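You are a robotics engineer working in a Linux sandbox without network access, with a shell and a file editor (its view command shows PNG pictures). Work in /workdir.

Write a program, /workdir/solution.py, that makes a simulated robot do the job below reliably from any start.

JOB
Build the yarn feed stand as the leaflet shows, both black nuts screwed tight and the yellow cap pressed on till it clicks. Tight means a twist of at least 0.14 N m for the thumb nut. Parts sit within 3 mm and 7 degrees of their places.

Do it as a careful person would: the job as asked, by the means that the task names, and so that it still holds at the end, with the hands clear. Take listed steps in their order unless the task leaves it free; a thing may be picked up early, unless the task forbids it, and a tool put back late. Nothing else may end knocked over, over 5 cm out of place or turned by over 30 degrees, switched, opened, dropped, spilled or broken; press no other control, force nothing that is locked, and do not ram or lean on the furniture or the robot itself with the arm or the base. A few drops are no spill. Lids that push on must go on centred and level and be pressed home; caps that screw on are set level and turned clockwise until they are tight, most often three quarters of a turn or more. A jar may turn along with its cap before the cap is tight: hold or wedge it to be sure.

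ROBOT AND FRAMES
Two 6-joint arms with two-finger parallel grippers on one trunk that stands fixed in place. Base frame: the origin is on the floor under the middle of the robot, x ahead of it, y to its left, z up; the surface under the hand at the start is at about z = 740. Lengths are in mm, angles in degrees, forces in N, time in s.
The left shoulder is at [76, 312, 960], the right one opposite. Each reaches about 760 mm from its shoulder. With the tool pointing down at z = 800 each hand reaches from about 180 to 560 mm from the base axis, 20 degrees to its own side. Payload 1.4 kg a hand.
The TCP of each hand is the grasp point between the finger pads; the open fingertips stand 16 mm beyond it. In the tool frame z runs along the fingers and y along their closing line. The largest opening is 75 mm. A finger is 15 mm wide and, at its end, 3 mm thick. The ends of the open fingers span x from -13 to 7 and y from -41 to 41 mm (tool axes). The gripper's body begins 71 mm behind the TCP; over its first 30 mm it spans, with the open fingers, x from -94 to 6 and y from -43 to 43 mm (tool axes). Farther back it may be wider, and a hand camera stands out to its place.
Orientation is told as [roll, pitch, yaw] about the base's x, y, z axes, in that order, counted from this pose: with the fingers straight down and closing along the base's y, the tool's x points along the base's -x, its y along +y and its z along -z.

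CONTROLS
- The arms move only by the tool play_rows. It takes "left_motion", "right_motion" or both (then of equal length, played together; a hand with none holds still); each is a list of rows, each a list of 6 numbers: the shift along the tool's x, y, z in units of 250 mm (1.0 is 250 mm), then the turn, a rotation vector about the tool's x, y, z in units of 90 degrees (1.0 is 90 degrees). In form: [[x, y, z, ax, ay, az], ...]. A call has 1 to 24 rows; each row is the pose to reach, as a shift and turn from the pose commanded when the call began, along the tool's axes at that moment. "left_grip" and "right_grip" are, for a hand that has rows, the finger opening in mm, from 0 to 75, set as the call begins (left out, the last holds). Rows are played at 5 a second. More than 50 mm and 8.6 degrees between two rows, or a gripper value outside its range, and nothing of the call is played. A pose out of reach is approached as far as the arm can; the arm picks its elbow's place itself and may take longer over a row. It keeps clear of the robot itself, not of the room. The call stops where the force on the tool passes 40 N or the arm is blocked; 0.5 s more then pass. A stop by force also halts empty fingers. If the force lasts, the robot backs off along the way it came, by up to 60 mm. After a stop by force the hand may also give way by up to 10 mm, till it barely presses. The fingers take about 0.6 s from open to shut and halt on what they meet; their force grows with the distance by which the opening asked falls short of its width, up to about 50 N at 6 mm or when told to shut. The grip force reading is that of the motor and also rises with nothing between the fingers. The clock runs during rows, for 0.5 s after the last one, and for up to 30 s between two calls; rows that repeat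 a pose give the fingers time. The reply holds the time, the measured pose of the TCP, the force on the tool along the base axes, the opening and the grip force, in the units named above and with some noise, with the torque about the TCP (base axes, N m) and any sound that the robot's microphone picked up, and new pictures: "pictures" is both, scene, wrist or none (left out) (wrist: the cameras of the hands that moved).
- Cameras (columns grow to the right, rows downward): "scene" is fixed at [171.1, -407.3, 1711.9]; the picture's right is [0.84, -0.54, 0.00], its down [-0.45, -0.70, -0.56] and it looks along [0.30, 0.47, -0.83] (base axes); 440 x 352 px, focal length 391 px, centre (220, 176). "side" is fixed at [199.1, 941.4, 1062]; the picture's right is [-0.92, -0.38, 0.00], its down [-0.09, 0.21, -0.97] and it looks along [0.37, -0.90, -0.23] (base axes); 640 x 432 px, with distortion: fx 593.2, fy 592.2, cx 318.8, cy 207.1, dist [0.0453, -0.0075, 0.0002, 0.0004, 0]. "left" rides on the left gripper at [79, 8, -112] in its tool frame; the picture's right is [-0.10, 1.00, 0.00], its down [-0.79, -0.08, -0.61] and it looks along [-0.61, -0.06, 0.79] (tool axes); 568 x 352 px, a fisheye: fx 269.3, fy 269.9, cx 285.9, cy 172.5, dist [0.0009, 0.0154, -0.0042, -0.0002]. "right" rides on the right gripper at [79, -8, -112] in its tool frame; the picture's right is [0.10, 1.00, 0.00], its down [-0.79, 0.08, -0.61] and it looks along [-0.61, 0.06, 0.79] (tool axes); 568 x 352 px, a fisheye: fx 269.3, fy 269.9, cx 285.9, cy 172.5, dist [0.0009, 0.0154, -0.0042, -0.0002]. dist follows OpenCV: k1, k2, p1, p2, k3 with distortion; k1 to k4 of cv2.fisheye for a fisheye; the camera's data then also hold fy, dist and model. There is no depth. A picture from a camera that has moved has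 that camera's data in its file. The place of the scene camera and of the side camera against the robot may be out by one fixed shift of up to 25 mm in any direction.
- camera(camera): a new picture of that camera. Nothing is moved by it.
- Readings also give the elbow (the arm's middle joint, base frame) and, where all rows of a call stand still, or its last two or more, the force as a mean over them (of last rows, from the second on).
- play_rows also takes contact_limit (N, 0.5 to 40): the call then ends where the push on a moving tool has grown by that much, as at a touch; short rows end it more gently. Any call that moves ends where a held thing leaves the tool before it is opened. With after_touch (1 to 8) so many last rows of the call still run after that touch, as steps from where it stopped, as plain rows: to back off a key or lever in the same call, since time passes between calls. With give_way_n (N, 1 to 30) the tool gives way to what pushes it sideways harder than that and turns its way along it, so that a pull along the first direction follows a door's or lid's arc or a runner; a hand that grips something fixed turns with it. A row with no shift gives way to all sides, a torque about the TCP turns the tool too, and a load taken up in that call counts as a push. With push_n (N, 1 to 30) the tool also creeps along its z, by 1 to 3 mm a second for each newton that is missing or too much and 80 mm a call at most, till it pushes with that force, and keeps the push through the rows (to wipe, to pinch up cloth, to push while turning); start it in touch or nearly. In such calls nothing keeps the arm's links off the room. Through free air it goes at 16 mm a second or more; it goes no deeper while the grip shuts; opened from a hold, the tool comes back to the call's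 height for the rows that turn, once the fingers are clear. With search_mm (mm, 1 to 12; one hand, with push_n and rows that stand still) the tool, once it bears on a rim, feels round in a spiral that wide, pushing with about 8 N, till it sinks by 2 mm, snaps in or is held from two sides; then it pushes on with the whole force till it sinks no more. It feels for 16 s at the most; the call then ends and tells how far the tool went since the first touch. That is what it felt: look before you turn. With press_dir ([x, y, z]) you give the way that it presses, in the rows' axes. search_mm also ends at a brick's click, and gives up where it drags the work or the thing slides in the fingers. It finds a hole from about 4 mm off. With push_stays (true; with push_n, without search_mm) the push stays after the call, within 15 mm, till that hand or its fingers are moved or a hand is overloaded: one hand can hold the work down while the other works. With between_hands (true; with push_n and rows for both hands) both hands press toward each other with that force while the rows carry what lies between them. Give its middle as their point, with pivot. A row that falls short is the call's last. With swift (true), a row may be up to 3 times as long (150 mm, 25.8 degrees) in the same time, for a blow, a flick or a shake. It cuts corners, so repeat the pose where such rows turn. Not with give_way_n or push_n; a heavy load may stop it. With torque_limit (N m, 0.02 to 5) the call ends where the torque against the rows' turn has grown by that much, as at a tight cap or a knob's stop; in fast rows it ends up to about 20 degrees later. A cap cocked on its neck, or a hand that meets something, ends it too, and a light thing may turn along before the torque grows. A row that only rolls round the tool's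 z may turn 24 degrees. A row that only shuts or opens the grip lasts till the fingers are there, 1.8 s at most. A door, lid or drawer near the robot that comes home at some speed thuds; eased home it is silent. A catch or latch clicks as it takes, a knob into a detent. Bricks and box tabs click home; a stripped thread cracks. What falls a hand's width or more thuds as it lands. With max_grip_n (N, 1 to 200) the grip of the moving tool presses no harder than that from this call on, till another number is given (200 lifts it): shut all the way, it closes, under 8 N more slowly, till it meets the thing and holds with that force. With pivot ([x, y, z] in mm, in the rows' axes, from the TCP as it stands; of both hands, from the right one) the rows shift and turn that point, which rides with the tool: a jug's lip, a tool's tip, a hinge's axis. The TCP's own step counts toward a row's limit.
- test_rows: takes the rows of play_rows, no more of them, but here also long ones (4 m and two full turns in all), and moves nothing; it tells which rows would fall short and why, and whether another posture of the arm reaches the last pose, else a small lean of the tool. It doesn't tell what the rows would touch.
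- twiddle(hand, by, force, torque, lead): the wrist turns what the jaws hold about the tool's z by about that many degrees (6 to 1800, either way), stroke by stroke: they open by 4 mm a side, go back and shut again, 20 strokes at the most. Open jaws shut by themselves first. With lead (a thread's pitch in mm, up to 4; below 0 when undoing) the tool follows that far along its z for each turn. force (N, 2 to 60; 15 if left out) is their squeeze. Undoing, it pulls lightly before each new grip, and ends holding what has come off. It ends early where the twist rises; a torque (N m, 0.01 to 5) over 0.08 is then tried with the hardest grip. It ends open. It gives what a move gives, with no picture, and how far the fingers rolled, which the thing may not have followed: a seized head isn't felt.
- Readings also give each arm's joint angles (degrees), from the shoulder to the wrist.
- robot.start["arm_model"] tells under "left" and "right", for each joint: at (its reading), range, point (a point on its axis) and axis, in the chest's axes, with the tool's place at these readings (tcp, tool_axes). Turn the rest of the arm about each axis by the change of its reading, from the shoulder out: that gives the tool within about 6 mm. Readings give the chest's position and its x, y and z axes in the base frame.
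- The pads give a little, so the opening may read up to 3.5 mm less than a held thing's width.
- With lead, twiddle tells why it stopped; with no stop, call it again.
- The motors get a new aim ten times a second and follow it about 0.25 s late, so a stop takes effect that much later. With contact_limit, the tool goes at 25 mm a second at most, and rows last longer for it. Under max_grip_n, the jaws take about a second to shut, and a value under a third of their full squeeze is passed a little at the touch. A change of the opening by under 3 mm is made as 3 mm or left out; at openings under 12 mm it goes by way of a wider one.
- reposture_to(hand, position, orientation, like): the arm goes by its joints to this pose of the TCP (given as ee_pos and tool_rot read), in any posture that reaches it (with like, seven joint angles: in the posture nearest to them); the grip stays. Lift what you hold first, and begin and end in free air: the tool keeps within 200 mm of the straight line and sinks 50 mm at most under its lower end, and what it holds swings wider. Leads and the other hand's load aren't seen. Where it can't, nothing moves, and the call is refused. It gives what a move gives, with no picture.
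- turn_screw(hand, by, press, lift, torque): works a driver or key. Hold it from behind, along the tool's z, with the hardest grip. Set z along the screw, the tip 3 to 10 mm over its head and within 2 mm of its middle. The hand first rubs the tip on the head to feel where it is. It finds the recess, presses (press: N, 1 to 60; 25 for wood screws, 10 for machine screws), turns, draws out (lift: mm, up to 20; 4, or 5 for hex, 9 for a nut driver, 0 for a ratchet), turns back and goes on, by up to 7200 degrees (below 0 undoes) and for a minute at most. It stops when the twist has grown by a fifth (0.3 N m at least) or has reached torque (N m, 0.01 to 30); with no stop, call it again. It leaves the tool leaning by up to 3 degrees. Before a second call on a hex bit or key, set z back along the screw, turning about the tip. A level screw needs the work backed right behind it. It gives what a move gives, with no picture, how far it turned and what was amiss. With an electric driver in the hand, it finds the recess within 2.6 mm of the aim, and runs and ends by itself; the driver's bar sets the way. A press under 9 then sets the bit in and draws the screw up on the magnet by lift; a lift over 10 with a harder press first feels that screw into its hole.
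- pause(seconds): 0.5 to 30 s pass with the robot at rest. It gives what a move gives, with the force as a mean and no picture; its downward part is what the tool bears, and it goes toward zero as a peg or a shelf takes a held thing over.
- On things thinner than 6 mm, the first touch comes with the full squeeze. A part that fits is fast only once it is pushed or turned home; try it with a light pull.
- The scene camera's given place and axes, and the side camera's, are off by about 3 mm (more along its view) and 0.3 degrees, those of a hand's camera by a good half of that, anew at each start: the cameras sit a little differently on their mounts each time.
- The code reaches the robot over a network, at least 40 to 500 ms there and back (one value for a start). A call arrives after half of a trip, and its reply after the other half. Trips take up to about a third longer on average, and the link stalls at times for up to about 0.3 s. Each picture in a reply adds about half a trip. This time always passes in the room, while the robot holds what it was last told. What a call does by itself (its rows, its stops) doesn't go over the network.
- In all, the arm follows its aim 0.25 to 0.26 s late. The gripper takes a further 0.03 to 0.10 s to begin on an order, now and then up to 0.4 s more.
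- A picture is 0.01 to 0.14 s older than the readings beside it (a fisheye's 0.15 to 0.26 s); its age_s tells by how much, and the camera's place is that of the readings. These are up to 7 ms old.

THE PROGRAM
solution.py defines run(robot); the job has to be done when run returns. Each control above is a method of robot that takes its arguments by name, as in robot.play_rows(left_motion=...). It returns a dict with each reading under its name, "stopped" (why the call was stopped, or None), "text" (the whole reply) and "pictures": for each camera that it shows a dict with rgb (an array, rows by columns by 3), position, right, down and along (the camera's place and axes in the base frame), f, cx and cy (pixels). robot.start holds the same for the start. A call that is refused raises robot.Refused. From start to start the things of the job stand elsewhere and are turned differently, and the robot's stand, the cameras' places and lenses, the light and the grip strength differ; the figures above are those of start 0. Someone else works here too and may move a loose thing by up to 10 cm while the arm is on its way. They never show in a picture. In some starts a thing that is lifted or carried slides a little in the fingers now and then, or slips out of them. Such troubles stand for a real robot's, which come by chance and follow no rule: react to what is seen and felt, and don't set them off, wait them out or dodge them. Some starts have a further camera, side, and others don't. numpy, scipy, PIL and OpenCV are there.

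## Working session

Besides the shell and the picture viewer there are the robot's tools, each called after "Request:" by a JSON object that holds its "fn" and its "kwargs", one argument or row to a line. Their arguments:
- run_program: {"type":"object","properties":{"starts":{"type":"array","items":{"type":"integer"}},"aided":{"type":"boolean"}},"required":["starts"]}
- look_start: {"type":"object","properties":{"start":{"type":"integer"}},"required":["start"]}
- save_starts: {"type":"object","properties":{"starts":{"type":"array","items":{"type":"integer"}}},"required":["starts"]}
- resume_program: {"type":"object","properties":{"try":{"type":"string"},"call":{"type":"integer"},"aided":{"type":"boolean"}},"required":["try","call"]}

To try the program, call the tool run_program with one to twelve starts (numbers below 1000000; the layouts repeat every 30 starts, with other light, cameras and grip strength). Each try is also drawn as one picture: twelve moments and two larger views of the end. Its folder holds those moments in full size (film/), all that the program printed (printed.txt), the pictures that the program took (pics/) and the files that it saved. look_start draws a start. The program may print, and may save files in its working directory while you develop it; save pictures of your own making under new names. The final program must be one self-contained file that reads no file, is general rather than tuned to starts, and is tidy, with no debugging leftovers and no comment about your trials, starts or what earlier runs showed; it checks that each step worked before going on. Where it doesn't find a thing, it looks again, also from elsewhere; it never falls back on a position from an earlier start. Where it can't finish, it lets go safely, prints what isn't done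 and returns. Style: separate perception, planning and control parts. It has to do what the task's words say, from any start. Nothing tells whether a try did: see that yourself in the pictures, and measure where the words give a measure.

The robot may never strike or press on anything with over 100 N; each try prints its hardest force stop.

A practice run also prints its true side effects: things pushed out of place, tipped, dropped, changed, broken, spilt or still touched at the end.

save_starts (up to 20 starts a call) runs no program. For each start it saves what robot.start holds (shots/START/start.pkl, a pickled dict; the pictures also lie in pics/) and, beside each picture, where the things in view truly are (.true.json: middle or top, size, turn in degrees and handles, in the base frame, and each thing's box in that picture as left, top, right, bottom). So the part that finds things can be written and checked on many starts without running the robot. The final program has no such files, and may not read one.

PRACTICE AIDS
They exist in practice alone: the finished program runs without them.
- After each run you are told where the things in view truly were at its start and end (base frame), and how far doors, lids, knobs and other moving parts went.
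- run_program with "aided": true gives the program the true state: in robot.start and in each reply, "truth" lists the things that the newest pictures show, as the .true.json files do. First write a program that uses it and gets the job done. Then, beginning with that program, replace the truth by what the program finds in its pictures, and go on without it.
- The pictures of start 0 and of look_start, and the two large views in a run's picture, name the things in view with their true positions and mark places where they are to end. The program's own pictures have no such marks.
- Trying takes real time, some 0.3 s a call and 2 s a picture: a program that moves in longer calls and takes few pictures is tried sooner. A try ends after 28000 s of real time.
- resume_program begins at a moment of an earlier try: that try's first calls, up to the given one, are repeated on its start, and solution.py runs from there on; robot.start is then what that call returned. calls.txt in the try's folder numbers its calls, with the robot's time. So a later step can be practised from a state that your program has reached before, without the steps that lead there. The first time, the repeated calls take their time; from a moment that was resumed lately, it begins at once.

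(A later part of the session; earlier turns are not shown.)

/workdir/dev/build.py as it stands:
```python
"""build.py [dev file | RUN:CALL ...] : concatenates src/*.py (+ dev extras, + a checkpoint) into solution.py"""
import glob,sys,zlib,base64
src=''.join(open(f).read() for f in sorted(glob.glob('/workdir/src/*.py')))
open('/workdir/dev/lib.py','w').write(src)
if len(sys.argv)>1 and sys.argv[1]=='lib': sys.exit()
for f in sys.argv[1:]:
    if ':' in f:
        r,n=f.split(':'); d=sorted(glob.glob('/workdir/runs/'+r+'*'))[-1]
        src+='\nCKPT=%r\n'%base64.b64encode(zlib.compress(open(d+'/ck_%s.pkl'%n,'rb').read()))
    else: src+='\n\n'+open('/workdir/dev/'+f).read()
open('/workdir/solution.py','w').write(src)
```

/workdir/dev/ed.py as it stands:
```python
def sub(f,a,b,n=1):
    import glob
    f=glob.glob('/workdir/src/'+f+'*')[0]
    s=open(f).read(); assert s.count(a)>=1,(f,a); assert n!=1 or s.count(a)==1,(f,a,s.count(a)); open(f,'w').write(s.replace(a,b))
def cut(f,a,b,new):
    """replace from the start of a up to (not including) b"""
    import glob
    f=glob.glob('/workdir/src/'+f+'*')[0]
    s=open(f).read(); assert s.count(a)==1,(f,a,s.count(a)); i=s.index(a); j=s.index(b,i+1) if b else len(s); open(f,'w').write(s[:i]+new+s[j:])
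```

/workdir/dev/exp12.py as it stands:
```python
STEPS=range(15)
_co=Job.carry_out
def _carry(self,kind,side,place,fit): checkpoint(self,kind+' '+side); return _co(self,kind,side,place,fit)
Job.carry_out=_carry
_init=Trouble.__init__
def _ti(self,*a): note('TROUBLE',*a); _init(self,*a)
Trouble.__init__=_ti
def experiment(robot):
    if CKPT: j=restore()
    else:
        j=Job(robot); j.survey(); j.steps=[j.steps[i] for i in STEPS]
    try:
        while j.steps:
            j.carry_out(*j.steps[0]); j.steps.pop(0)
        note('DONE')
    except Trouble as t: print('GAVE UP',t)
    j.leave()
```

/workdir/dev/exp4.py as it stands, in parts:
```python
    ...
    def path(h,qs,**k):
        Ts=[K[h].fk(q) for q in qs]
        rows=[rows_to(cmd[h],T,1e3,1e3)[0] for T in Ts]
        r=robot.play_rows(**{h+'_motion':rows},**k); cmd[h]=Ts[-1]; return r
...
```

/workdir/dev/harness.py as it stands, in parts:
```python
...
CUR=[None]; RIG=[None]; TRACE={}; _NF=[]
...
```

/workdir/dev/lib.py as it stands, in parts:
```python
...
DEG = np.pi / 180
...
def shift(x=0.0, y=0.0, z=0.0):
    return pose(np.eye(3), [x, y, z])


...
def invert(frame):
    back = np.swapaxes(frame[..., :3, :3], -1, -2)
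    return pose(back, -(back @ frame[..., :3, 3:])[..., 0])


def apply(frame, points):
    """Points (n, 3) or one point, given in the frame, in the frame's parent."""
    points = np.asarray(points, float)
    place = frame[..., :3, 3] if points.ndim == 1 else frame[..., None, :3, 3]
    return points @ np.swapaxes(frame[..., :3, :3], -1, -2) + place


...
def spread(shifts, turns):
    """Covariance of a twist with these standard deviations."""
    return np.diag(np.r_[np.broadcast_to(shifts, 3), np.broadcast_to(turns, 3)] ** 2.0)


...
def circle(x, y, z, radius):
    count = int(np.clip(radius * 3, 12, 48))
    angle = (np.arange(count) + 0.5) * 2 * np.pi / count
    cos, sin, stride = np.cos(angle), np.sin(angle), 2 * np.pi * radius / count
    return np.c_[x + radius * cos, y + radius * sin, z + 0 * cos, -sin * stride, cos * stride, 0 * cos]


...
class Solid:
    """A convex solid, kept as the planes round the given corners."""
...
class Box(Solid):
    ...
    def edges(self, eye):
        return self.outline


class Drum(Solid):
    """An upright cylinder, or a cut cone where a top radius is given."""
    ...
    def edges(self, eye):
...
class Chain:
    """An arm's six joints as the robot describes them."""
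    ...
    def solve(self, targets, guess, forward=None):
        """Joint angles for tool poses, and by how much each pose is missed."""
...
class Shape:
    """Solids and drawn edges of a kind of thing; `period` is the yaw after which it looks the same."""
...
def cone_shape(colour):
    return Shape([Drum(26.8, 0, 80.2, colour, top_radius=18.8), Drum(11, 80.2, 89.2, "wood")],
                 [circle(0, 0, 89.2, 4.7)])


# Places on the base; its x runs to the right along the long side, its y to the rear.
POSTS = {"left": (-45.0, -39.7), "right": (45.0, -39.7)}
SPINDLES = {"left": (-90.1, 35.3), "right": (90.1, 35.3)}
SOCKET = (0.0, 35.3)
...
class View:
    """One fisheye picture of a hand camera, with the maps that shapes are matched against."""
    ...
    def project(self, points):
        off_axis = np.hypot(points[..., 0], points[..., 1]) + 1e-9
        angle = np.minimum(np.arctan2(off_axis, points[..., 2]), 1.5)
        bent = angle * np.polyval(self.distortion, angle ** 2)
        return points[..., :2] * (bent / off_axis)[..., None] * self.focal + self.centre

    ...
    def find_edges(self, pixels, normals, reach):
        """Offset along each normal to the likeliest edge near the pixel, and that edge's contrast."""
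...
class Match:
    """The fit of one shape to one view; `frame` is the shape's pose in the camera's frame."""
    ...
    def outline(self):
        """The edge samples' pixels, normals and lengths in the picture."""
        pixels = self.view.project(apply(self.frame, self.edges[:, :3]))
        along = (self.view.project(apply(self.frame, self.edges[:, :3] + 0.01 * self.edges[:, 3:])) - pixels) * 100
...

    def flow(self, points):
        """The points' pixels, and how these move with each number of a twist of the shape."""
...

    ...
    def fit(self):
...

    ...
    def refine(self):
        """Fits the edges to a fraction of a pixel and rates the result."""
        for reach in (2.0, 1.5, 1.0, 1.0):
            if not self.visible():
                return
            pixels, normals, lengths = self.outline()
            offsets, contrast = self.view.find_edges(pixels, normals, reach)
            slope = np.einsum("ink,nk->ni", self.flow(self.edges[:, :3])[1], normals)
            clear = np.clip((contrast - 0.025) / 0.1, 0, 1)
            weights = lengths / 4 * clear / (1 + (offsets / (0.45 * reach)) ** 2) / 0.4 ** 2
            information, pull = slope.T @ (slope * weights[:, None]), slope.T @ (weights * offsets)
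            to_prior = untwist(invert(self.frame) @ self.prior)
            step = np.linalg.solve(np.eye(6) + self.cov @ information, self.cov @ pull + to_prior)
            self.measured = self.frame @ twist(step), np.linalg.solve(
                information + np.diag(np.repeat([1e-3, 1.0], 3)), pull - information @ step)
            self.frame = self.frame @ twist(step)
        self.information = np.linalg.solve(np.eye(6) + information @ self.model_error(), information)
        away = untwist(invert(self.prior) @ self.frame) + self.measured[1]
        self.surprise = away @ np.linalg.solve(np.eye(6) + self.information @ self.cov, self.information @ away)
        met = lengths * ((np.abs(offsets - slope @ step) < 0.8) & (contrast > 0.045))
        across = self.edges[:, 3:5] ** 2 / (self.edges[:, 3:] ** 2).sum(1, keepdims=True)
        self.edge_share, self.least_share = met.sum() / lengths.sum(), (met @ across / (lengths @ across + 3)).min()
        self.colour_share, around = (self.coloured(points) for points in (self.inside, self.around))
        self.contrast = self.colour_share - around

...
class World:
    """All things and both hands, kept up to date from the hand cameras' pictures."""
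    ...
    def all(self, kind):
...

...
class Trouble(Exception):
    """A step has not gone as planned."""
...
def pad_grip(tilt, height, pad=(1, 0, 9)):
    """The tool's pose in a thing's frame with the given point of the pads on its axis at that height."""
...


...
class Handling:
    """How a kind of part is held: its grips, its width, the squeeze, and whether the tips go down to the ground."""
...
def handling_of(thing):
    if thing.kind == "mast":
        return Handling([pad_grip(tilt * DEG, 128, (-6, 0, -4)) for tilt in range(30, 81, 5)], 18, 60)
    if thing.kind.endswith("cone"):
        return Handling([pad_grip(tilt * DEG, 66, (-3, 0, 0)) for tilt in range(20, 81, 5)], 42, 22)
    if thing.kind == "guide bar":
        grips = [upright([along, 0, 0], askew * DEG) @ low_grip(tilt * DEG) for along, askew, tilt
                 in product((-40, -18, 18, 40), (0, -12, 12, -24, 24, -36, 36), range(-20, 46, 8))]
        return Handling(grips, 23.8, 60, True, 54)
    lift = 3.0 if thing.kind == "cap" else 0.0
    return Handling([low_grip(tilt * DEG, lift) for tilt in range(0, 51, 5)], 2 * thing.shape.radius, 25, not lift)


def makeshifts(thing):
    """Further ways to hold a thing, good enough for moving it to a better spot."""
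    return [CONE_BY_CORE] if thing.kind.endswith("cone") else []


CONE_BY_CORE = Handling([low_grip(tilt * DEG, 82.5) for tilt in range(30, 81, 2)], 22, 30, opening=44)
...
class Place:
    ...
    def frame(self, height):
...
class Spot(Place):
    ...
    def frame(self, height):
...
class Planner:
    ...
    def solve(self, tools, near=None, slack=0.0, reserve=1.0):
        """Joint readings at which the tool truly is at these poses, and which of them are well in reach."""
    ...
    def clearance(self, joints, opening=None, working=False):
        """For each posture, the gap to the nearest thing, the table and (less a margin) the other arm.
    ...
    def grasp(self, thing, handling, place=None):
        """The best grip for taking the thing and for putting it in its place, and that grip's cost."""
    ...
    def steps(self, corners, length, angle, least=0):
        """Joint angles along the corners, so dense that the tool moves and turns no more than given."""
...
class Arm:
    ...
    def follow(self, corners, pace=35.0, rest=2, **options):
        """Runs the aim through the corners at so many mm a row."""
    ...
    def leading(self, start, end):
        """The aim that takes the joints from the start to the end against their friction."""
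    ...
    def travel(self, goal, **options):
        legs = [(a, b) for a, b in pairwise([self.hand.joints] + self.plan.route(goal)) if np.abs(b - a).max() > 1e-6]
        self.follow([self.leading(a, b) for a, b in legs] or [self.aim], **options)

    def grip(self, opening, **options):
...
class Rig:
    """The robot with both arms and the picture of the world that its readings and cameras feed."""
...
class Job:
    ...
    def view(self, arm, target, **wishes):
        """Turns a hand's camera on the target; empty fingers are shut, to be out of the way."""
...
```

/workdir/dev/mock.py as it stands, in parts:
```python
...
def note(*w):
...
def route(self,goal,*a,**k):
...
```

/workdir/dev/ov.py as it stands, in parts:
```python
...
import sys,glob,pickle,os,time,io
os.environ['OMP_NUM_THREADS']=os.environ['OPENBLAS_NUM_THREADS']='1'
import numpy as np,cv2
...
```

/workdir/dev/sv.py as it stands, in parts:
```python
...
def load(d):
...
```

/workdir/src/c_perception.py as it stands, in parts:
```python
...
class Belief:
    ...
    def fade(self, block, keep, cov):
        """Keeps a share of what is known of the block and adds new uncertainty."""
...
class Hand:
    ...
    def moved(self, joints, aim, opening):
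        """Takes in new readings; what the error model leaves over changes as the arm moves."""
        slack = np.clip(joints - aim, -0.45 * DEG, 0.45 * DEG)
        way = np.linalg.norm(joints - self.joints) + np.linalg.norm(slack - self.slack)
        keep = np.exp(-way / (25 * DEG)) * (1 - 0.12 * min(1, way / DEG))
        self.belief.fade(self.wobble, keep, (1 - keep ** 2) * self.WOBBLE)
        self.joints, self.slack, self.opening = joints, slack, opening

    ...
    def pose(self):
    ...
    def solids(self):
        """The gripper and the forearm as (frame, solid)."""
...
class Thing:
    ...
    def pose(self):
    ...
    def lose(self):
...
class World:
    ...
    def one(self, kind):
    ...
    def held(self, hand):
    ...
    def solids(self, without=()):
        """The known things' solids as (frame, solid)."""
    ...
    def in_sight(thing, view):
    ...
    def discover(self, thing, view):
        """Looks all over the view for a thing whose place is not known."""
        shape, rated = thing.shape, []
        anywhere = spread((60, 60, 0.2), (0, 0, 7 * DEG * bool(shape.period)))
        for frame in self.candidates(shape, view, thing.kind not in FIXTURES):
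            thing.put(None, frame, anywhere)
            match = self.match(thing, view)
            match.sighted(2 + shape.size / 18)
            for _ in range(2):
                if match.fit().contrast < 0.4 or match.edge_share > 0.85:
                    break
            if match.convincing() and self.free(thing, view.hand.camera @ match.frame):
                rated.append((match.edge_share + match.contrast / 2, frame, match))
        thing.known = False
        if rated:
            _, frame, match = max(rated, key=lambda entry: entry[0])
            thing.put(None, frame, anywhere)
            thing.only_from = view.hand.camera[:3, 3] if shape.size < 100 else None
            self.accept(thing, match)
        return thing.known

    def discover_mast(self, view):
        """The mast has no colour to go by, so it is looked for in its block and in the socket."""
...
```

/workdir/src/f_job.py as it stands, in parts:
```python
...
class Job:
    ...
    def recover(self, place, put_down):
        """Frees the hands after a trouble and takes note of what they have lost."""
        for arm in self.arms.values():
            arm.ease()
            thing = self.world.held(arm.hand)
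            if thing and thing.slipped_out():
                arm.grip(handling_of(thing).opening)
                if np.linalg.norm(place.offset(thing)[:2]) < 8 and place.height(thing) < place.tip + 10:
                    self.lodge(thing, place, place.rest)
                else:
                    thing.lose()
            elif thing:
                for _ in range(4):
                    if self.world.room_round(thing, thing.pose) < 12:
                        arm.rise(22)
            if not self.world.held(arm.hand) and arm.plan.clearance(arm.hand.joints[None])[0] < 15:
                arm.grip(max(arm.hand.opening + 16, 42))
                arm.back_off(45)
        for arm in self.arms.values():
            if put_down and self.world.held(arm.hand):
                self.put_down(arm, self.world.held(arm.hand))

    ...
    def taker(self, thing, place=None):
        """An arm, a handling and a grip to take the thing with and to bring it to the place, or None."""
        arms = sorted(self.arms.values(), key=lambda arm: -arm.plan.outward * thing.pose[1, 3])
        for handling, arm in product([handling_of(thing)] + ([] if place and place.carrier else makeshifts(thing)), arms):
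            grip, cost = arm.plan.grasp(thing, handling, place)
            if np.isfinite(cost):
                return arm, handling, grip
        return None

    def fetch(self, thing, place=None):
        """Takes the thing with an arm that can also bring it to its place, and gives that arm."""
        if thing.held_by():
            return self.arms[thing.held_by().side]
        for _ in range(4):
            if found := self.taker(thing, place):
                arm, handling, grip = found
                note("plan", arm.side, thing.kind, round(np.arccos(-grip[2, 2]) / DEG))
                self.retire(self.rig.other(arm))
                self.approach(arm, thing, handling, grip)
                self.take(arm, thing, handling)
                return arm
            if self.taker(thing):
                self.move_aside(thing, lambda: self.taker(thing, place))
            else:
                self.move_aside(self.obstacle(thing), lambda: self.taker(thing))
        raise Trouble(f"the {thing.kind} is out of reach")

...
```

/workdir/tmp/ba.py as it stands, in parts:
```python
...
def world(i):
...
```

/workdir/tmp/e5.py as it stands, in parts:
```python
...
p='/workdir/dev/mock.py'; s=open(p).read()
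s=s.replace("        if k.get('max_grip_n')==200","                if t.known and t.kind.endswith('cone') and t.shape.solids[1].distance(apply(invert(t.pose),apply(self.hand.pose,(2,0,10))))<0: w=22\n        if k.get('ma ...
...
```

View /workdir/tmp/m.png

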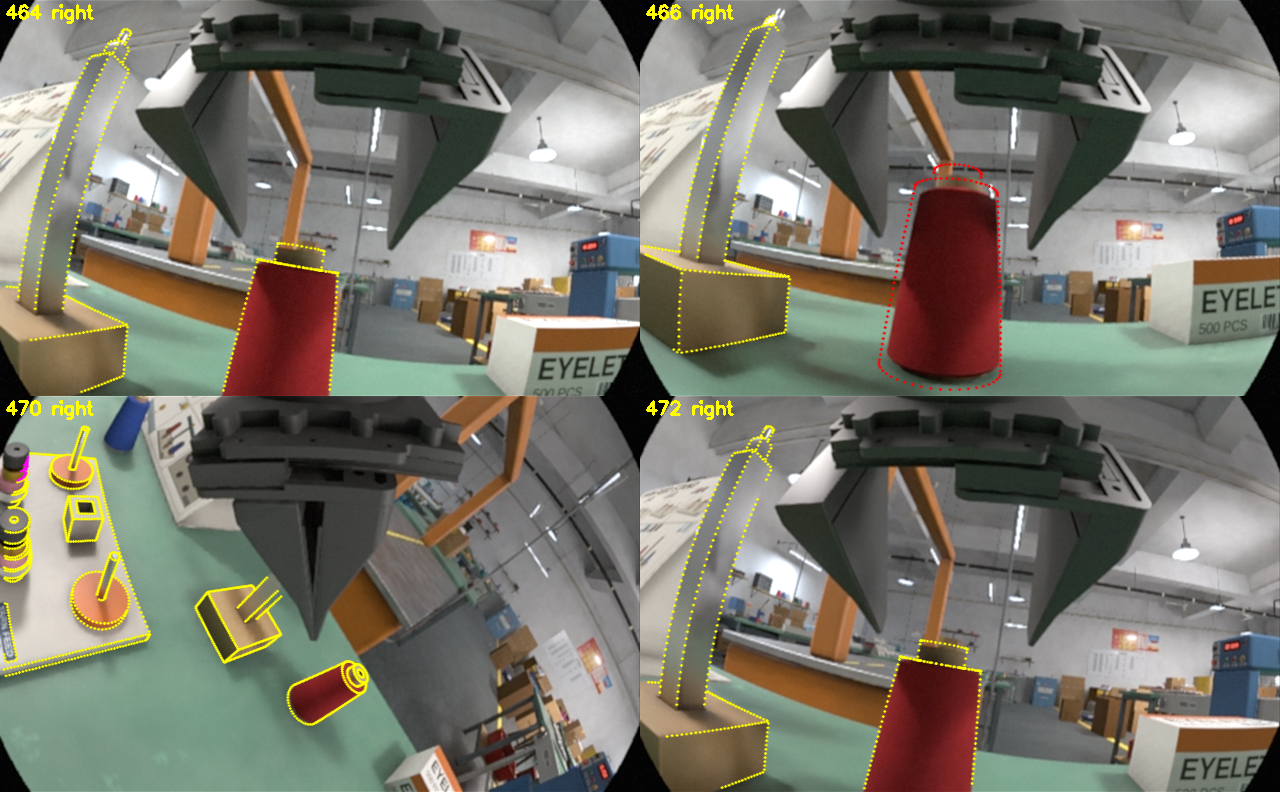

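```bash
cd /workdir && cat > tmp/p2.py <<'E'
_rd0=Rig.read
def _r(self,rep):
    _rd0(self,rep); a=self.arms['right']
    print(CUR[0].r.n,'pos',a.measured[:3,3].round(1),'est',a.hand.pose[:3,3].round(1),'q',(a.hand.joints/DEG).round(1),'read',np.array(a.joint_angles)[Chain.JOINTS],'aim',(a.aim/DEG).round(1),a.force)
Rig.read=_r
E
PRE="exec(open('/workdir/tmp/p2.py').read())" python3 dev/ov.py 023_start66 460 484 2>&1 | grep " pos " | cut -c1-230
```

```text
461 pos [548.2 -64.6 786.8] est [553.8 -77.4 793.7] q [26.7 57.1 65.3 33.  96.3 12.7] read [26.7 57.1 65.2 33.1 96.3 12.7] aim [27.  55.9 65.1 34.4 96.7 13.2] [ 4.01  1.67 -1.04]
462 pos [ 765.7 -218.2  827.9] est [ 760.5 -240.2  843.4] q [ 8.  75.6 37.4  7.  96.   0.6] read [ 8.  75.6 37.2  7.1 96.   0.6] aim [ 8.  76.7 38.   5.9 95.7  0.6] [0.4 0.  2.3]
463 pos [ 765.6 -218.2  827.7] est [ 760.4 -240.2  843.2] q [ 8.  75.5 37.5  6.9 96.   0.6] read [ 8.  75.6 37.3  7.1 96.   0.6] aim [ 8.  76.7 38.   5.9 95.7  0.6] [0.42 0.36 1.25]
464 pos [ 765.6 -218.2  827.5] est [ 760.4 -240.2  842.9] q [ 8.  75.7 37.2  7.2 96.   0.6] read [ 8.  75.6 37.3  7.1 96.   0.6] aim [ 8.  76.7 38.   5.9 95.7  0.6] [-0.12 -0.06  1.01]
465 pos [ 772.9 -214.3  791.4] est [ 764.9 -237.1  807.2] q [ 7.2 83.5 29.8  6.5 92.   3.4] read [ 7.1 83.4 29.8  6.5 92.   3.4] aim [ 7.  84.2 29.7  6.2 91.8  3.5] [-1.4 -0.5  1. ]
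466 pos [ 772.9 -214.4  791.4] est [ 765.  -237.3  807.2] q [ 7.1 83.5 29.8  6.5 92.   3.4] read [ 7.1 83.4 29.8  6.5 92.   3.4] aim [ 7.  84.2 29.7  6.2 91.8  3.5] [-1.38  0.03  0.39]
467 pos [ 772.9 -214.4  791.3] est [ 765.  -237.2  808.2] q [ 7.1 83.5 29.8  6.5 92.   3.4] read [ 7.1 83.4 29.8  6.5 92.   3.4] aim [ 7.  84.2 29.7  6.2 91.8  3.5] [-1.53 -0.26  0.63]
468 pos [ 773.4 -213.6  791.4] est [ 765.5 -236.9  807.6] q [ 7.2 83.9 28.8  7.  92.1  3.4] read [ 7.2 83.9 29.   6.9 92.1  3.4] aim [ 7.1 83.5 29.8  6.5 92.   3.4] [ 0.71  0.15 -0.27]
469 pos [ 600.5 -177.3  918.9] est [ 601.2 -189.5  923.5] q [ 24.3  58.2  41.5  55.8 124.6 -26.5] read [ 24.3  58.2  41.5  55.8 124.5 -26.5] aim [ 24.2  59.7  40.2  56.2 124.9 -27.1] [ 0.03 -0.15  0.38]
470 pos [ 600.5 -177.4  918.8] est [ 601.3 -189.7  923.4] q [ 24.3  58.2  41.6  55.7 124.5 -26.5] read [ 24.3  58.2  41.5  55.8 124.5 -26.5] aim [ 24.2  59.7  40.2  56.2 124.9 -27.1] [0.96 0.96 1.12]
471 pos [ 766.4 -217.5  828.3] est [ 759.7 -240.6  844.4] q [ 8.1 75.8 37.   7.  96.   0. ] read [ 8.1 75.9 36.7  7.2 96.   0. ] aim [ 8.1 77.1 36.9  6.7 95.7  0.6] [ 0.25 -0.04  1.04]
472 pos [ 766.3 -217.5  828.1] est [ 759.6 -240.6  844.2] q [ 8.1 75.7 37.1  6.9 96.   0. ] read [ 8.1 75.9 36.8  7.2 96.   0.1] aim [ 8.1 77.1 36.9  6.7 95.7  0.6] [0.35 0.21 1.09]
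473 pos [ 775.3 -216.3  797.1] est [ 766.5 -238.4  813.3] q [ 6.9 83.2 29.4  6.4 91.8  3.1] read [ 6.9 83.2 29.6  6.3 91.8  3.1] aim [ 6.8 83.9 30.3  5.8 91.6  3.3] [1.7 1.2 0.5]
474 pos [ 775.3 -216.4  796.9] est [ 766.5 -238.6  813.1] q [ 6.9 83.2 29.5  6.3 91.8  3.1] read [ 6.9 83.2 29.6  6.3 91.8  3.1] aim [ 6.8 83.9 30.3  5.8 91.6  3.3] [1.98 0.33 0.66]
475 pos [ 775.2 -216.4  796.6] est [ 766.5 -238.5  813.3] q [ 6.9 83.2 29.6  6.2 91.8  3.1] read [ 6.9 83.2 29.6  6.2 91.8  3.1] aim [ 6.8 83.9 30.3  5.8 91.6  3.3] [1.36 0.17 0.61]
476 pos [ 771.3 -216.2  792. ] est [ 763.  -238.6  808.6] q [ 7.  82.  32.7  4.9 91.9  3.1] read [ 7.  82.1 32.5  5.1 91.8  3. ] aim [ 6.9 83.2 29.6  6.2 91.8  3.1] [-0.4   0.07 -0.59]
477 pos [ 645.5 -314.1  907.9] est [ 643.7 -330.5  915.2] q [  6.8  59.7  39.1  48.7 118.6  -4.8] read [  6.7  59.7  39.   48.7 118.6  -4.8] aim [  6.4  57.   41.   48.  119.3  -5.2] [ 0.53  0.35 -1.49]
478 pos [ 645.9 -314.2  908.9] est [ 644.1 -330.7  916.3] q [  6.8  59.5  39.2  48.5 118.6  -4.8] read [  6.7  59.7  38.8  48.7 118.6  -4.8] aim [  6.4  57.   41.   48.  119.3  -5.2] [ 1.47  0.26 -0.78]
479 pos [ 771.3 -220.1  836.4] est [ 763.1 -245.8  852.8] q [ 7.8 76.1 35.5  7.  95.8  0.5] read [ 7.7 76.1 35.3  7.2 95.8  0.5] aim [ 8.1 77.1 36.4  5.7 95.1  0.9] [ 1.01 -0.06  0.67]
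480 pos [ 771.4 -219.9  836.3] est [ 763.2 -245.5  852.6] q [ 7.8 76.2 35.3  7.1 95.8  0.5] read [ 7.7 76.1 35.3  7.1 95.8  0.5] aim [ 8.1 77.1 36.4  5.7 95.1  0.9] [ 0.8  -0.43  1.08]
481 pos [ 770.4 -219.4  789.5] est [ 762.2 -242.6  805.5] q [ 6.8 81.9 33.2  4.8 92.2  3.1] read [ 6.8 81.9 33.2  4.9 92.2  3.1] aim [ 6.6 82.6 33.2  4.4 91.8  3.2] [-1.5 -1.4  1.4]
482 pos [ 770.4 -219.5  789.5] est [ 762.2 -242.8  805.5] q [ 6.8 81.9 33.3  4.8 92.1  3.1] read [ 6.8 81.9 33.2  4.9 92.2  3.1] aim [ 6.6 82.6 33.2  4.4 91.8  3.2] [-2.35  0.03  0.38]
483 pos [ 772.1 -221.4  779.5] est [ 762.4 -245.3  795.8] q [ 6.6 85.4 27.8  7.4 91.8  3.3] read [ 6.5 85.4 27.8  7.5 91.8  3.3] aim [ 6.5 85.4 27.7  7.2 91.7  3.3] [ 2.7 -0.4 -1.2]
484 pos [ 773.4 -221.1  785. ] est [ 763.8 -244.9  801.7] q [ 6.6 84.4 29.1  6.4 91.9  3.3] read [ 6.5 84.4 29.2  6.3 91.8  3.3] aim [ 6.5 85.4 27.7  7.2 91.7  3.3] [-4.6  -0.54  0.69]
```

```bash
cd /workdir && cat > tmp/p3.py <<'E'
import pickle,sys
sys.path.insert(0,'/workdir/dev')
from lib import *
np.set_printoptions(precision=2,suppress=True,linewidth=200)
S,L=pickle.load(open('/workdir/runs/023_start66/log.pkl','rb'))
w=World(S); h=w.hands['right']; ims=[]
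for n in (466,474):
    rep=L[n-1][2]; v=View(rep['pictures']['right'],h); p=rep['pictures']['right']
    cam=pose(np.c_[p["right"],p["down"],p["along"]],p["position"]); fr=invert(cam)@shift(781,-214+(n-466)*-.2,725)
    for z0 in (0,2,3,4,5):
        sh=Shape([Drum(26.8-z0*.1, z0, 80.2, 'red', top_radius=18.8), Drum(11, 80.2, 89.2, "wood")],[circle(0, 0, 89.2, 4.7)])
        m=max((Match(v,sh,fr,spread(8,np.radians([3,3,0])),[]).fit().fit() for _ in range(5)),key=lambda m:m.edge_share)
        print(n,z0,m.edge_share,m.frame[:3,3])
        if z0 in(0,3):
            im=(np.clip(v.rgb/1.5,0,1)**.6*255).astype(np.uint8)[...,::-1]; c=v.project(apply(m.frame,[0,0,45])); sc=3.4
            M=np.array([[-sc,0,200+sc*c[0]],[0,-sc,360+sc*c[1]]]); big=cv2.warpAffine(im,M,(400,720),flags=cv2.INTER_CUBIC)
            for q in v.project(apply(m.frame,m.edges[:,:3])): cv2.circle(big,tuple((M@np.r_[q,1]*8).astype(int)),8,(0,255,255),-1,cv2.LINE_AA,3)
            ims.append(big)
cv2.imwrite('/workdir/tmp/m.png',np.hstack(ims[:3]))
E
python3 dev/build.py lib; python3 tmp/p3.py
```

```text
466 0 0.4380322952915721 [  6.69 -76.96 134.79]
466 2 0.6972141046123104 [  6.49 -76.94 131.84]
466 3 0.8317001097450323 [  6.73 -76.66 129.89]
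466 4 0.8753247486861452 [  6.83 -76.82 128.53]
466 5 0.9111897985695322 [  6.86 -77.1  127.81]
474 0 0.5852388916253625 [  8.79 -81.21 127.12]
474 2 0.6561121133136623 [  8.72 -80.94 125.43]
474 3 0.8597156506859445 [  9.11 -80.69 123.16]
474 4 0.9006731247529378 [  9.08 -80.91 122.09]
474 5 0.9529925783648419 [  9.11 -81.21 121.45]
```

View /workdir/tmp/m.png

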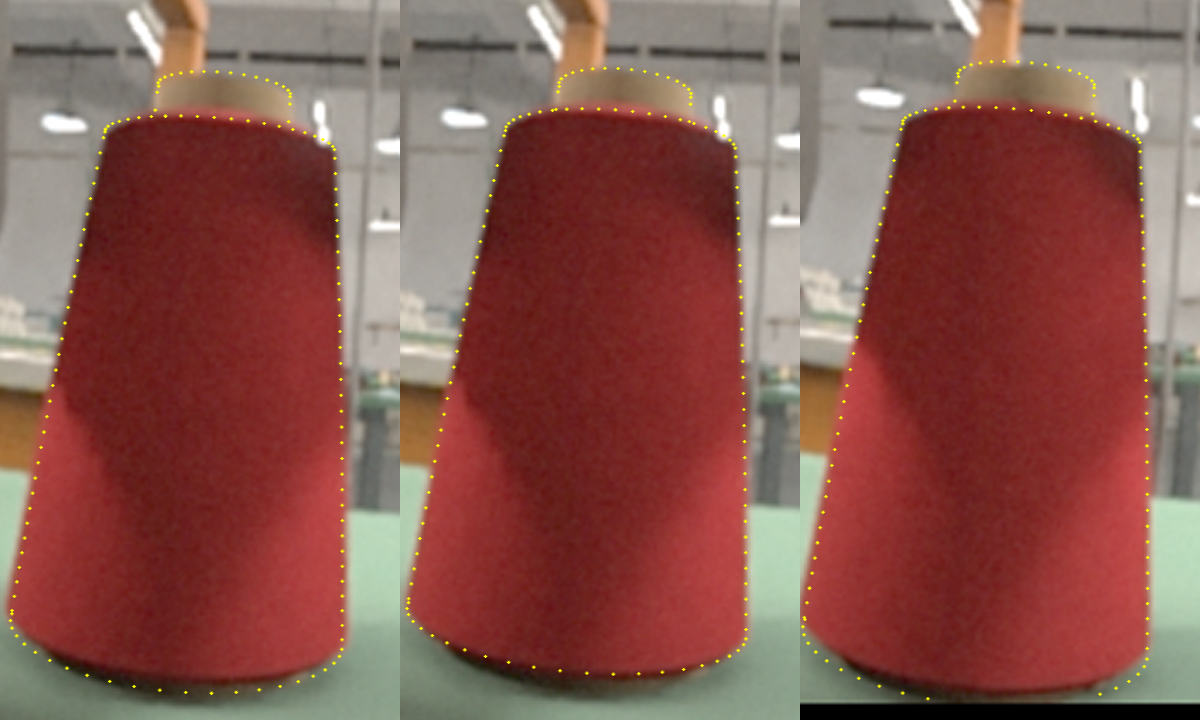

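```bash
cd /workdir && python3 - <<'E'
import pickle
S,L=pickle.load(open('/workdir/runs/023_start66/log.pkl','rb'))
for t in S['truth']: print({k:v for k,v in t.items() if k!='box'} if 'cone' in t['name'] or 'cap' in t['name'] or 'mast' in t['name'] or 'bar' in t['name'] else t['name'])
E
cat > tmp/p4.py <<'E'
import pickle
OUT=[]
_sv=World.survey
def _svy(self,views):
    r=_sv(self,views)
    for v in views:
        for k in('red cone','blue cone'):
            t=self.one(k)
            if t.known and t.place and self.in_sight(t,v):
                cam=v.hand.camera; fr=t.place.frame(25.0)
                if np.linalg.norm((cam-fr)[:3,3])<260:
                    others=[(invert(p)@cam,so.corners,so.colour) for p,so in self.solids([t])+[q for h_ in self.hands.values() for q in h_.solids()]]
                    OUT.append((dict(rgb=v.rgb.astype(np.float16),focal=v.focal,centre=v.centre,distortion=v.distortion,last=v.last),invert(cam)@fr,others,k))
    return r
World.survey=_svy
E
for r in 023_start67 023_start75 023_start93 022_start56 022_start58 021_start44; do n=$(grep -m1 "checkpoint blue" runs/$r/notes.txt | sed 's/\[\([0-9]*\) .*/\1/'); PRE="exec(open('/workdir/tmp/p4.py').read())" POST="pickle.dump(OUT,open('/workdir/tmp/cone_$r.pkl','wb')); print(len(OUT))" python3 dev/ov.py $r $n $((n+110)) 2>&1 | tail -1; done
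```

```text
feed stand base
tension disc
wax ring
brass weight
{'name': 'cone seat', 'centre': [559.0, 217.0, 745.0], 'size': [54.0, 54.0, 11.0], 'yaw': -96.0, 'tilt': 0, 'foot_top_z': [740.0, 751.0]}
{'name': 'yarn cone', 'centre': [757.0, -216.0, 785.0], 'size': [54.0, 54.0, 90.0], 'yaw': -108.0, 'tilt': 0, 'foot_top_z': [740.0, 830.0]}
tension disc
wax ring
brass weight
{'name': 'cone seat', 'centre': [562.0, -199.0, 745.0], 'size': [54.0, 54.0, 11.0], 'yaw': -85.0, 'tilt': 0, 'foot_top_z': [740.0, 751.0]}
{'name': 'yarn cone', 'centre': [643.0, 241.0, 785.0], 'size': [54.0, 54.0, 90.0], 'yaw': -92.0, 'tilt': 0, 'foot_top_z': [740.0, 830.0]}
{'name': 'square mast', 'centre': [711.0, -98.0, 837.0], 'size': [18.0, 18.0, 183.0], 'yaw': -88.0, 'tilt': 0, 'foot_top_z': [746.0, 929.0]}
{'name': 'guide bar', 'centre': [497.0, 385.0, 747.0], 'size': [210.0, 24.0, 13.0], 'yaw': -106.0, 'tilt': 0, 'foot_top_z': [740.0, 753.0]}
thumb nut
thumb nut
{'name': 'mast cap', 'centre': [517.0, -286.0, 748.0], 'size': [22.0, 22.0, 17.0], 'yaw': -69.0, 'tilt': 0, 'foot_top_z': [740.0, 757.0]}
17
13
16
16
19
0
```

```bash
cd /workdir && cat > tmp/p5.py <<'E'
import pickle,sys,glob,os
os.environ['OMP_NUM_THREADS']='1'
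sys.path.insert(0,'/workdir/dev')
from lib import *
np.set_printoptions(precision=2,suppress=True,linewidth=200)
D=[]
for f in glob.glob('/workdir/tmp/cone_*.pkl'):
    for d,fr,others,k in pickle.load(open(f,'rb')):
        v=View.__new__(View); v.__dict__.update(d); v.rgb=v.rgb.astype(np.float32); v.maps={}
        D.append([v,fr,[(b,Solid(c,col)) for b,c,col in others]])
def shape(p):
    r0,z0,r1,z1,r2,z2,r3,z3,r4,z4=p
    return Shape([Drum(r0,z0,z1,None,top_radius=r1),Drum(r1,z1,z2,None,top_radius=r2),Drum(r3,z2,z3),Drum(r4,z4,z0,top_radius=r0)],[circle(0,0,z3,4.7)])
def shape(p):
    r0,z0,r1,z1,r3,z3=p
    return Shape([Drum(r0,z0,z1,None,top_radius=r1),Drum(r3,z1,z3)],[circle(0,0,z3,4.7)])
p=np.array([27,5,19.5,79,11,90.])
for it in range(6):
    sh=shape(p); H=np.eye(len(p))*.1; g=np.zeros(len(p)); shs=[shape(p+e*1e-3) for e in np.eye(len(p))]; sc=[]
    for e in D:
        v,fr,o=e; m=Match(v,sh,fr,None,o)
        if m.length<120: continue
        eye=invert(fr)[:3,3]; E=sh.edges(eye); keep=(E[:,None,:]==m.edges[None]).all(2).any(1); 
        px,nr,ln=m.outline(); off,con=v.find_edges(px,nr,2.0 if it<2 else 1.0)
        try: J=np.array([((v.project(apply(fr,s.edges(eye)[keep,:3]))-px)*nr).sum(1)*1e3 for s in shs]).T
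        except Exception: continue
        K=np.einsum("ink,nk->ni",m.flow(m.edges[:,:3])[1],nr)
        w=ln/4*np.clip((con-.025)/.1,0,1)/(1+(off/(1.2 if it<2 else .5))**2)/.4**2
        A=K.T@(K*w[:,None])+np.linalg.inv(spread(.5,.5*DEG)); B=K.T@(J*w[:,None]); a=K.T@(w*off)
        H+=J.T@(J*w[:,None])-B.T@np.linalg.solve(A,B); g+=J.T@(w*off)-B.T@np.linalg.solve(A,a)
        sc.append(ln@((np.abs(off-K@np.linalg.solve(A,a))<.8)&(con>.045))/ln.sum())
    p=p+np.linalg.solve(H,g); print(p,len(sc),np.mean(sc))
ims=[]
for v,fr,o in sorted(D,key=lambda e:-Match(e[0],sh,e[1],None,e[2]).length)[:12:3]:
    m=Match(v,sh,fr,spread(.5,.5*DEG),o); m.view.colour=lambda n:0; m.refine()
    im=(np.clip(v.rgb/1.5,0,1)**.6*255).astype(np.uint8)[...,::-1]; c=v.project(apply(m.frame,[0,0,45])); sc=.022*np.linalg.norm(apply(m.frame,[0,0,45]))
    M=np.array([[-sc,0,200+sc*c[0]],[0,-sc,330+sc*c[1]]]); big=cv2.warpAffine(im,M,(400,660),flags=cv2.INTER_CUBIC)
    for q in v.project(apply(m.frame,m.edges[:,:3])): cv2.circle(big,tuple((M@np.r_[q,1]*8).astype(int)),8,(0,255,255),-1,cv2.LINE_AA,3)
    ims.append(big)
cv2.imwrite('/workdir/tmp/m.png',np.hstack(ims))
E
python3 tmp/p5.py
```

```text
[26.93  3.96 19.14 79.5  11.07 89.76] 81 0.566287205519404
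[26.96  3.55 19.02 79.97 11.14 89.56] 81 0.648567860106525
[26.97  3.6  18.95 80.25 11.14 89.55] 81 0.6837524526557622
[26.98  3.65 18.91 80.41 11.12 89.56] 81 0.7116352804112528
[26.97  3.69 18.89 80.53 11.1  89.58] 81 0.7173166564515453
[26.97  3.73 18.88 80.6  11.07 89.6 ] 81 0.7214519928765679
```

View /workdir/tmp/m.png

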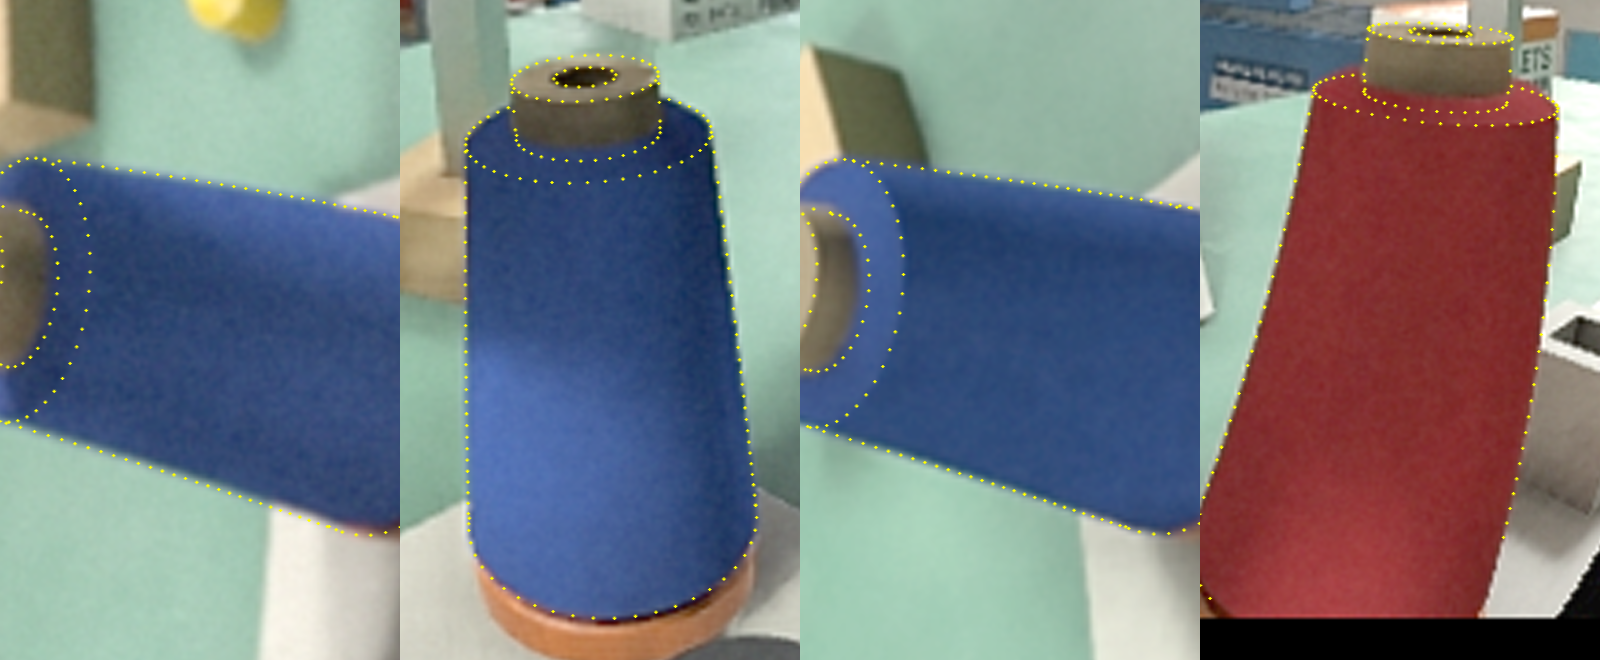

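```bash
cd /workdir && cat > tmp/e5.py <<'E'
import sys; sys.path.insert(0,'dev')
from ed import *
cut('b',"    return Shape([Drum(26.8, 0, 80.2","\n\n# Places",'''    return Shape([Drum(27, 3.8, 80.8, colour, top_radius=18.9), Drum(11.05, 82.8, 89.7, "wood")],
                 [circle(0, 0, 89.7, 4.7)])
''')
sub('c','''        """Takes in new readings; what the error model leaves over changes as the arm moves."""''','''        """Takes in new readings. What the error model leaves over changes as the arm moves, most at full stretch."""''')
sub('c','''        self.belief.fade(self.wobble, keep, (1 - keep ** 2) * self.WOBBLE)
''','''        stretch = np.interp(joints[2], [30 * DEG, 62 * DEG], [1, 0]) ** 2
        self.belief.fade(self.wobble, keep, (1 - keep ** 2) * (self.WOBBLE + spread(4 * stretch, 0.25 * DEG * stretch)))
''')
sub('d','''        return Handling([pad_grip(tilt * DEG, 128, (-6, 0, -4)) for tilt in range(30, 81, 5)], 18, 60)''',
'''        return Handling([pad_grip(tilt * DEG, 128, (-6, 0, -4)) for tilt in range(30, 91, 5)], 18, 60, opening=60)''')
sub('e','''        legs = [(a, b) for a, b in pairwise([self.hand.joints] + self.plan.route(goal)) if np.abs(b - a).max() > 1e-6]
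        self.follow([self.leading(a, b) for a, b in legs] or [self.aim], **options)
''','''        """Follows a clear route, slowly where it is near things, since fast joints stray from it."""
        legs = [(a, b) for a, b in pairwise([self.hand.joints] + self.plan.route(goal)) if np.abs(b - a).max() > 1e-6]
        aims = self.plan.steps([self.aim, *(self.leading(a, b) for a, b in legs)], 8.5, 1.7 * DEG, least=1)
        rows = np.cumsum(1 / np.clip(self.plan.clearance(aims) // 11, 1, 4))
        self.follow(aims[np.diff(np.ceil(rows), append=np.inf) > 0], **options)
''')
sub('e',"[self.aim, *(self.leading(a, b) for a, b in legs)], 8.5, 1.7 * DEG, least=1)","[self.aim] * 2 + [self.leading(a, b) for a, b in legs], 8.5, 1.7 * DEG)")
sub('f','''            if not self.world.held(arm.hand) and arm.plan.clearance(arm.hand.joints[None])[0] < 15:
''','''            lost = [thing.last_seen for thing in self.world.things if not thing.known and thing.last_seen is not None]
            near_lost = any(np.linalg.norm(point - arm.hand.pose[:3, 3]) < 180 for point in lost)
            if not self.world.held(arm.hand) and (near_lost or arm.plan.clearance(arm.hand.joints[None])[0] < 15):
''')
cut('f',"        arms = sorted(self.arms.values(), key=lambda arm: -arm.plan.outward * thing","    def fetch(",'''        arms, options = sorted(self.arms.values(), key=lambda arm: -arm.plan.outward * thing.pose[1, 3]), []
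        for rank, (handling, arm) in enumerate(product(handlings_of(thing), arms)):
            if not any(cost < rank + 4 for cost, *_ in options):
                grip, cost = arm.plan.grasp(thing, handling, place)
                options.append((cost + rank, arm, handling, grip))
        cost, *best = min(options, key=lambda option: option[0])
        note("taker", [round(option[0], 1) for option in options])
        return best if np.isfinite(cost) else None

''')
sub('d','''def makeshifts(thing):
    """Further ways to hold a thing, good enough for moving it to a better spot."""
    return [CONE_BY_CORE] if thing.kind.endswith("cone") else []
''','''def handlings_of(thing):
    """The usual way to hold a thing, and then those for when it is hard to get at."""
    return [handling_of(thing)] + ([CONE_BY_CORE] if thing.kind.endswith("cone") else [])
''')
sub('f','''                    return thing
        raise Trouble(f"the {wanted.kind} is out of reach")''','''                    return thing
        wanted.lose()
        raise Trouble(f"the {wanted.kind} is out of reach")''')
E
python3 tmp/e5.py; cat dev/mock.py | head -90
```

```text
"""kinematic dry run of the whole job from the truths: mock.py [-m SEED] [-s steps] layouts"""
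import os,sys
os.environ['OMP_NUM_THREADS']=os.environ['OPENBLAS_NUM_THREADS']='1'
sys.path.insert(0,'/workdir/dev'); sys.path.insert(0,'/workdir/tmp')
import lib,time,traceback
from lib import *
from t2 import setup
lib.checkpoint=lambda *a:None
V='-v' in sys.argv
def note(*w):
    if V: print(*w)
lib.note=note
JOB=[None]; STAT={}
def play(self,aims,opening=None,**k):
    q=self.hand.joints
    for a in aims: q=np.clip(q,a-self.LAG,a+self.LAG)
    STAT['t']+=len(aims)*.2+.8
    self.aim=np.array(aims[-1]); w=self.hand.opening
    if opening is not None:
        w=opening; tip=apply(self.hand.pose,(0,0,6))
        if opening==0:
            for t in JOB[0].world.things:
                if t.known and t.kind not in FIXTURES and t.shape.solids[0].distance(apply(invert(t.pose),tip))<(8 if t.kind in('cap','thumb nut') else 2):
                    w=12.9 if t.kind=='guide bar' and abs(self.hand.pose[2,1])>.7 else handling_of(t).width
                if t.known and t.kind.endswith('cone') and t.shape.solids[1].distance(apply(invert(t.pose),apply(self.hand.pose,(5,0,11))))<0: w=22
        if k.get('max_grip_n')==200: JOB[0].rig.clicks+=0
    self.hand.joints,self.hand.opening=q,w; self.hand.slack=np.clip(q-self.aim,-.45*DEG,.45*DEG)
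    JOB[0].rig.clicks+=1
    return None
Arm.play=play
Arm.read=lambda s,r:s.__dict__.update(force=np.zeros(3),torque=np.zeros(3))
Rig.look=lambda self,*a:{t:True for t in self.world.things if t.known}
Thing.doubt=lambda s,o:0.
Thing.centred_in=lambda s,h:None
Hand.touches=lambda *a:None
Job.tighten=lambda *a:True
_turn=getattr(Job,"turn",None)
Job.turn=lambda self,*a:(_turn(self,*a),a[1][2,3]<TABLE_Z+61.2)[1]
_route=Planner.route
def route(self,goal,*a,**k):
    start=self.hand.joints
    try: c=_route(self,goal,*a,**k)
    except Trouble:
        if V: print('start',start/DEG,'goal',goal/DEG,self.clearance(np.array([start,goal])))
        STAT['fail']=(self,goal); raise
    g=self.clearance(self.steps([start,*c],12,4*DEG)); ends=self.clearance(np.array([start,goal]))
    if g.min()<min(ends.min(),12)-3: STAT['tight'].append('%s %.0f(%.0f,%.0f)'%(sys._getframe(2).f_code.co_name,g.min(),*ends))
    return c
Planner.route=route
def dry(i,steps=None,seed=None):
    j=JOB[0]=setup(i); out=[]; t0=time.time(); STAT.update(t=0,tight=[])
    for a in j.arms.values(): a.hand.joints=a.aim=a.plan.home()
    rng=np.random.default_rng(seed)
    for n,(kind,side,place,fit) in enumerate(j.steps):
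        c=[t for t in j.world.all(kind) if t.loose()]
        if not c: out.append('no '+kind); continue
        th=max(c,key=lambda t:t.pose[1,3]*j.arms[side].plan.outward)
        if steps and n not in steps: j.lodge(th,place,place.rest); continue
        if seed is not None and kind!='mast':
            for _ in range(200):
                a=rng.uniform(0,7); f=shift(*(rng.uniform(40,100)*np.array([np.cos(a),np.sin(a)])))@th.pose@upright([0,0,0],rng.uniform(-.5,.5))
                f[2,3]=j.world.support(f[None,:3,3])[0]
                if j.world.room_round(th,f[None]@shift(z=2.1))[0]>(12 if f[2,3]==TABLE_Z else 2.5) and f[0,3]<760: th.local=f; break
        at=th.pose[:3,3].round()
        try: fit(th,place)
        except Trouble as e:
            out.append('%d %s: %s [%s]'%(n,at[:2],e,'>'.join(f.name for f in traceback.extract_tb(e.__traceback__)[2:-1])))
            if V: raise
            j.lodge(th,place,place.rest)
            for a in j.arms.values(): a.hand.joints=a.aim=a.plan.home()
    if out or STAT['tight'] or V: print(i,'sim %.0f cpu %.0f'%(STAT['t'],time.time()-t0),out,STAT['tight'],flush=True)
if __name__=='__main__':
    a=[x for x in sys.argv[1:] if x!='-v']; seed=steps=None
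    while a and a[0][0]=='-':
        if a[0]=='-m': seed=int(a[1])
        else: steps=list(map(int,a[1].split(',')))
        a=a[2:]
    for i in map(int,a) if a else range(30): dry(i,steps,None if seed is None else seed+i)
```

```bash
cd /workdir && python3 dev/build.py lib && (python3 dev/mock.py -s 10,11,12 $(seq 0 14) > tmp/o1.txt 2>&1 & python3 dev/mock.py -s 10,11,12 $(seq 15 29) > tmp/o2.txt 2>&1; wait; cat tmp/o1.txt tmp/o2.txt); python3 dev/mock.py -v -s 10,12 0 2 6 10 17 20 21 23 | grep "taker\|plan\|aside\|sim"
```

```text
taker [np.float64(0.6)]
plan right red cone 55
taker [np.float64(3.7)]
plan right mast 75
0 sim 79 cpu 1 [] []
taker [np.float64(inf), np.float64(inf), np.float64(5.3)]
plan right red cone 74
taker [np.float64(1.1)]
plan right mast 40
2 sim 85 cpu 2 [] []
taker [np.float64(0.9)]
plan right red cone 65
taker [np.float64(1.8)]
plan right mast 60
6 sim 80 cpu 1 [] []
taker [np.float64(0.5)]
plan right red cone 50
taker [np.float64(2.7)]
plan right mast 75
10 sim 78 cpu 1 [] []
taker [np.float64(inf), np.float64(inf), np.float64(inf), np.float64(inf)]
taker [np.float64(inf), np.float64(inf), np.float64(inf), np.float64(inf)]
taker [np.float64(inf), np.float64(inf), np.float64(4.8)]
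taker [np.float64(inf), np.float64(inf), np.float64(4.8)]
taker [np.float64(inf), np.float64(inf), np.float64(4.8)]
taker [np.float64(inf), np.float64(inf), np.float64(4.8)]
taker [np.float64(inf), np.float64(inf), np.float64(4.8)]
taker [np.float64(2.0)]
aside mast [ 600. -300.  740.]
taker [np.float64(2.0)]
plan right mast 50
taker [np.float64(inf), np.float64(inf), np.float64(4.8)]
plan right red cone 68
taker [np.float64(1.6)]
plan right mast 45
17 sim 108 cpu 5 [] []
taker [np.float64(0.5)]
plan right red cone 50
taker [np.float64(4.3)]
plan right mast 80
20 sim 79 cpu 1 [] []
taker [np.float64(0.4)]
plan right red cone 45
taker [np.float64(4.9)]
plan right mast 85
21 sim 77 cpu 1 [] []
taker [np.float64(0.6)]
plan right red cone 55
taker [np.float64(2.0)]
plan right mast 70
23 sim 77 cpu 1 [] []
```

```bash
cd /workdir && python3 dev/build.py harness.py exp12.py && cat dev/st.py | head -40
```

```text
"""st.py RUNPREFIX : per-step effort (lands/rubs), tighten readings, press force, odd events"""
import sys,glob,re
for d in sorted(glob.glob('/workdir/runs/'+sys.argv[1]+'*')):
    steps=[]; odd={}
    for l in open(d+'/notes.txt'):
        w=l.split('] ',1)[-1].strip()
        if w.startswith('checkpoint') and w.split()[-1] in('left','right'): steps.append(dict(k=w.split()[1][:2],land=0,ten=0,tight=[],press=0))
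        if not steps: continue
        s=steps[-1]
        if w.startswith('land'): s['land']+=1
        if w.startswith('tenon'): s['ten']+=1
        if w.startswith('press'): s['press']=w.split()[1]
        if w.startswith('tighten'): s['tight'].append(max(map(float,re.findall(r'-?\d\.\d*',w))))
        for k in('STOPPED','SHORT','LOST','TROUBLE','CRASH','DONE'):
            if w.startswith(k): odd[k]=odd.get(k,0)+1
        if w.startswith('HEARD'): odd[w[6:]]=odd.get(w[6:],0)+1
    print(d.split('start')[-1],' '.join('%s%d'%(s['k'],s['land'])+('t%d'%s['ten'] if s['ten'] else '')+(str(s['tight']).replace(' ','').replace('0.','.') if s['tight'] else '')+('p%s'%s['press'] if s['press'] else '') for s in steps),' '.join('%s:%d'%(k[:5],v) for k,v in odd.items()))
```

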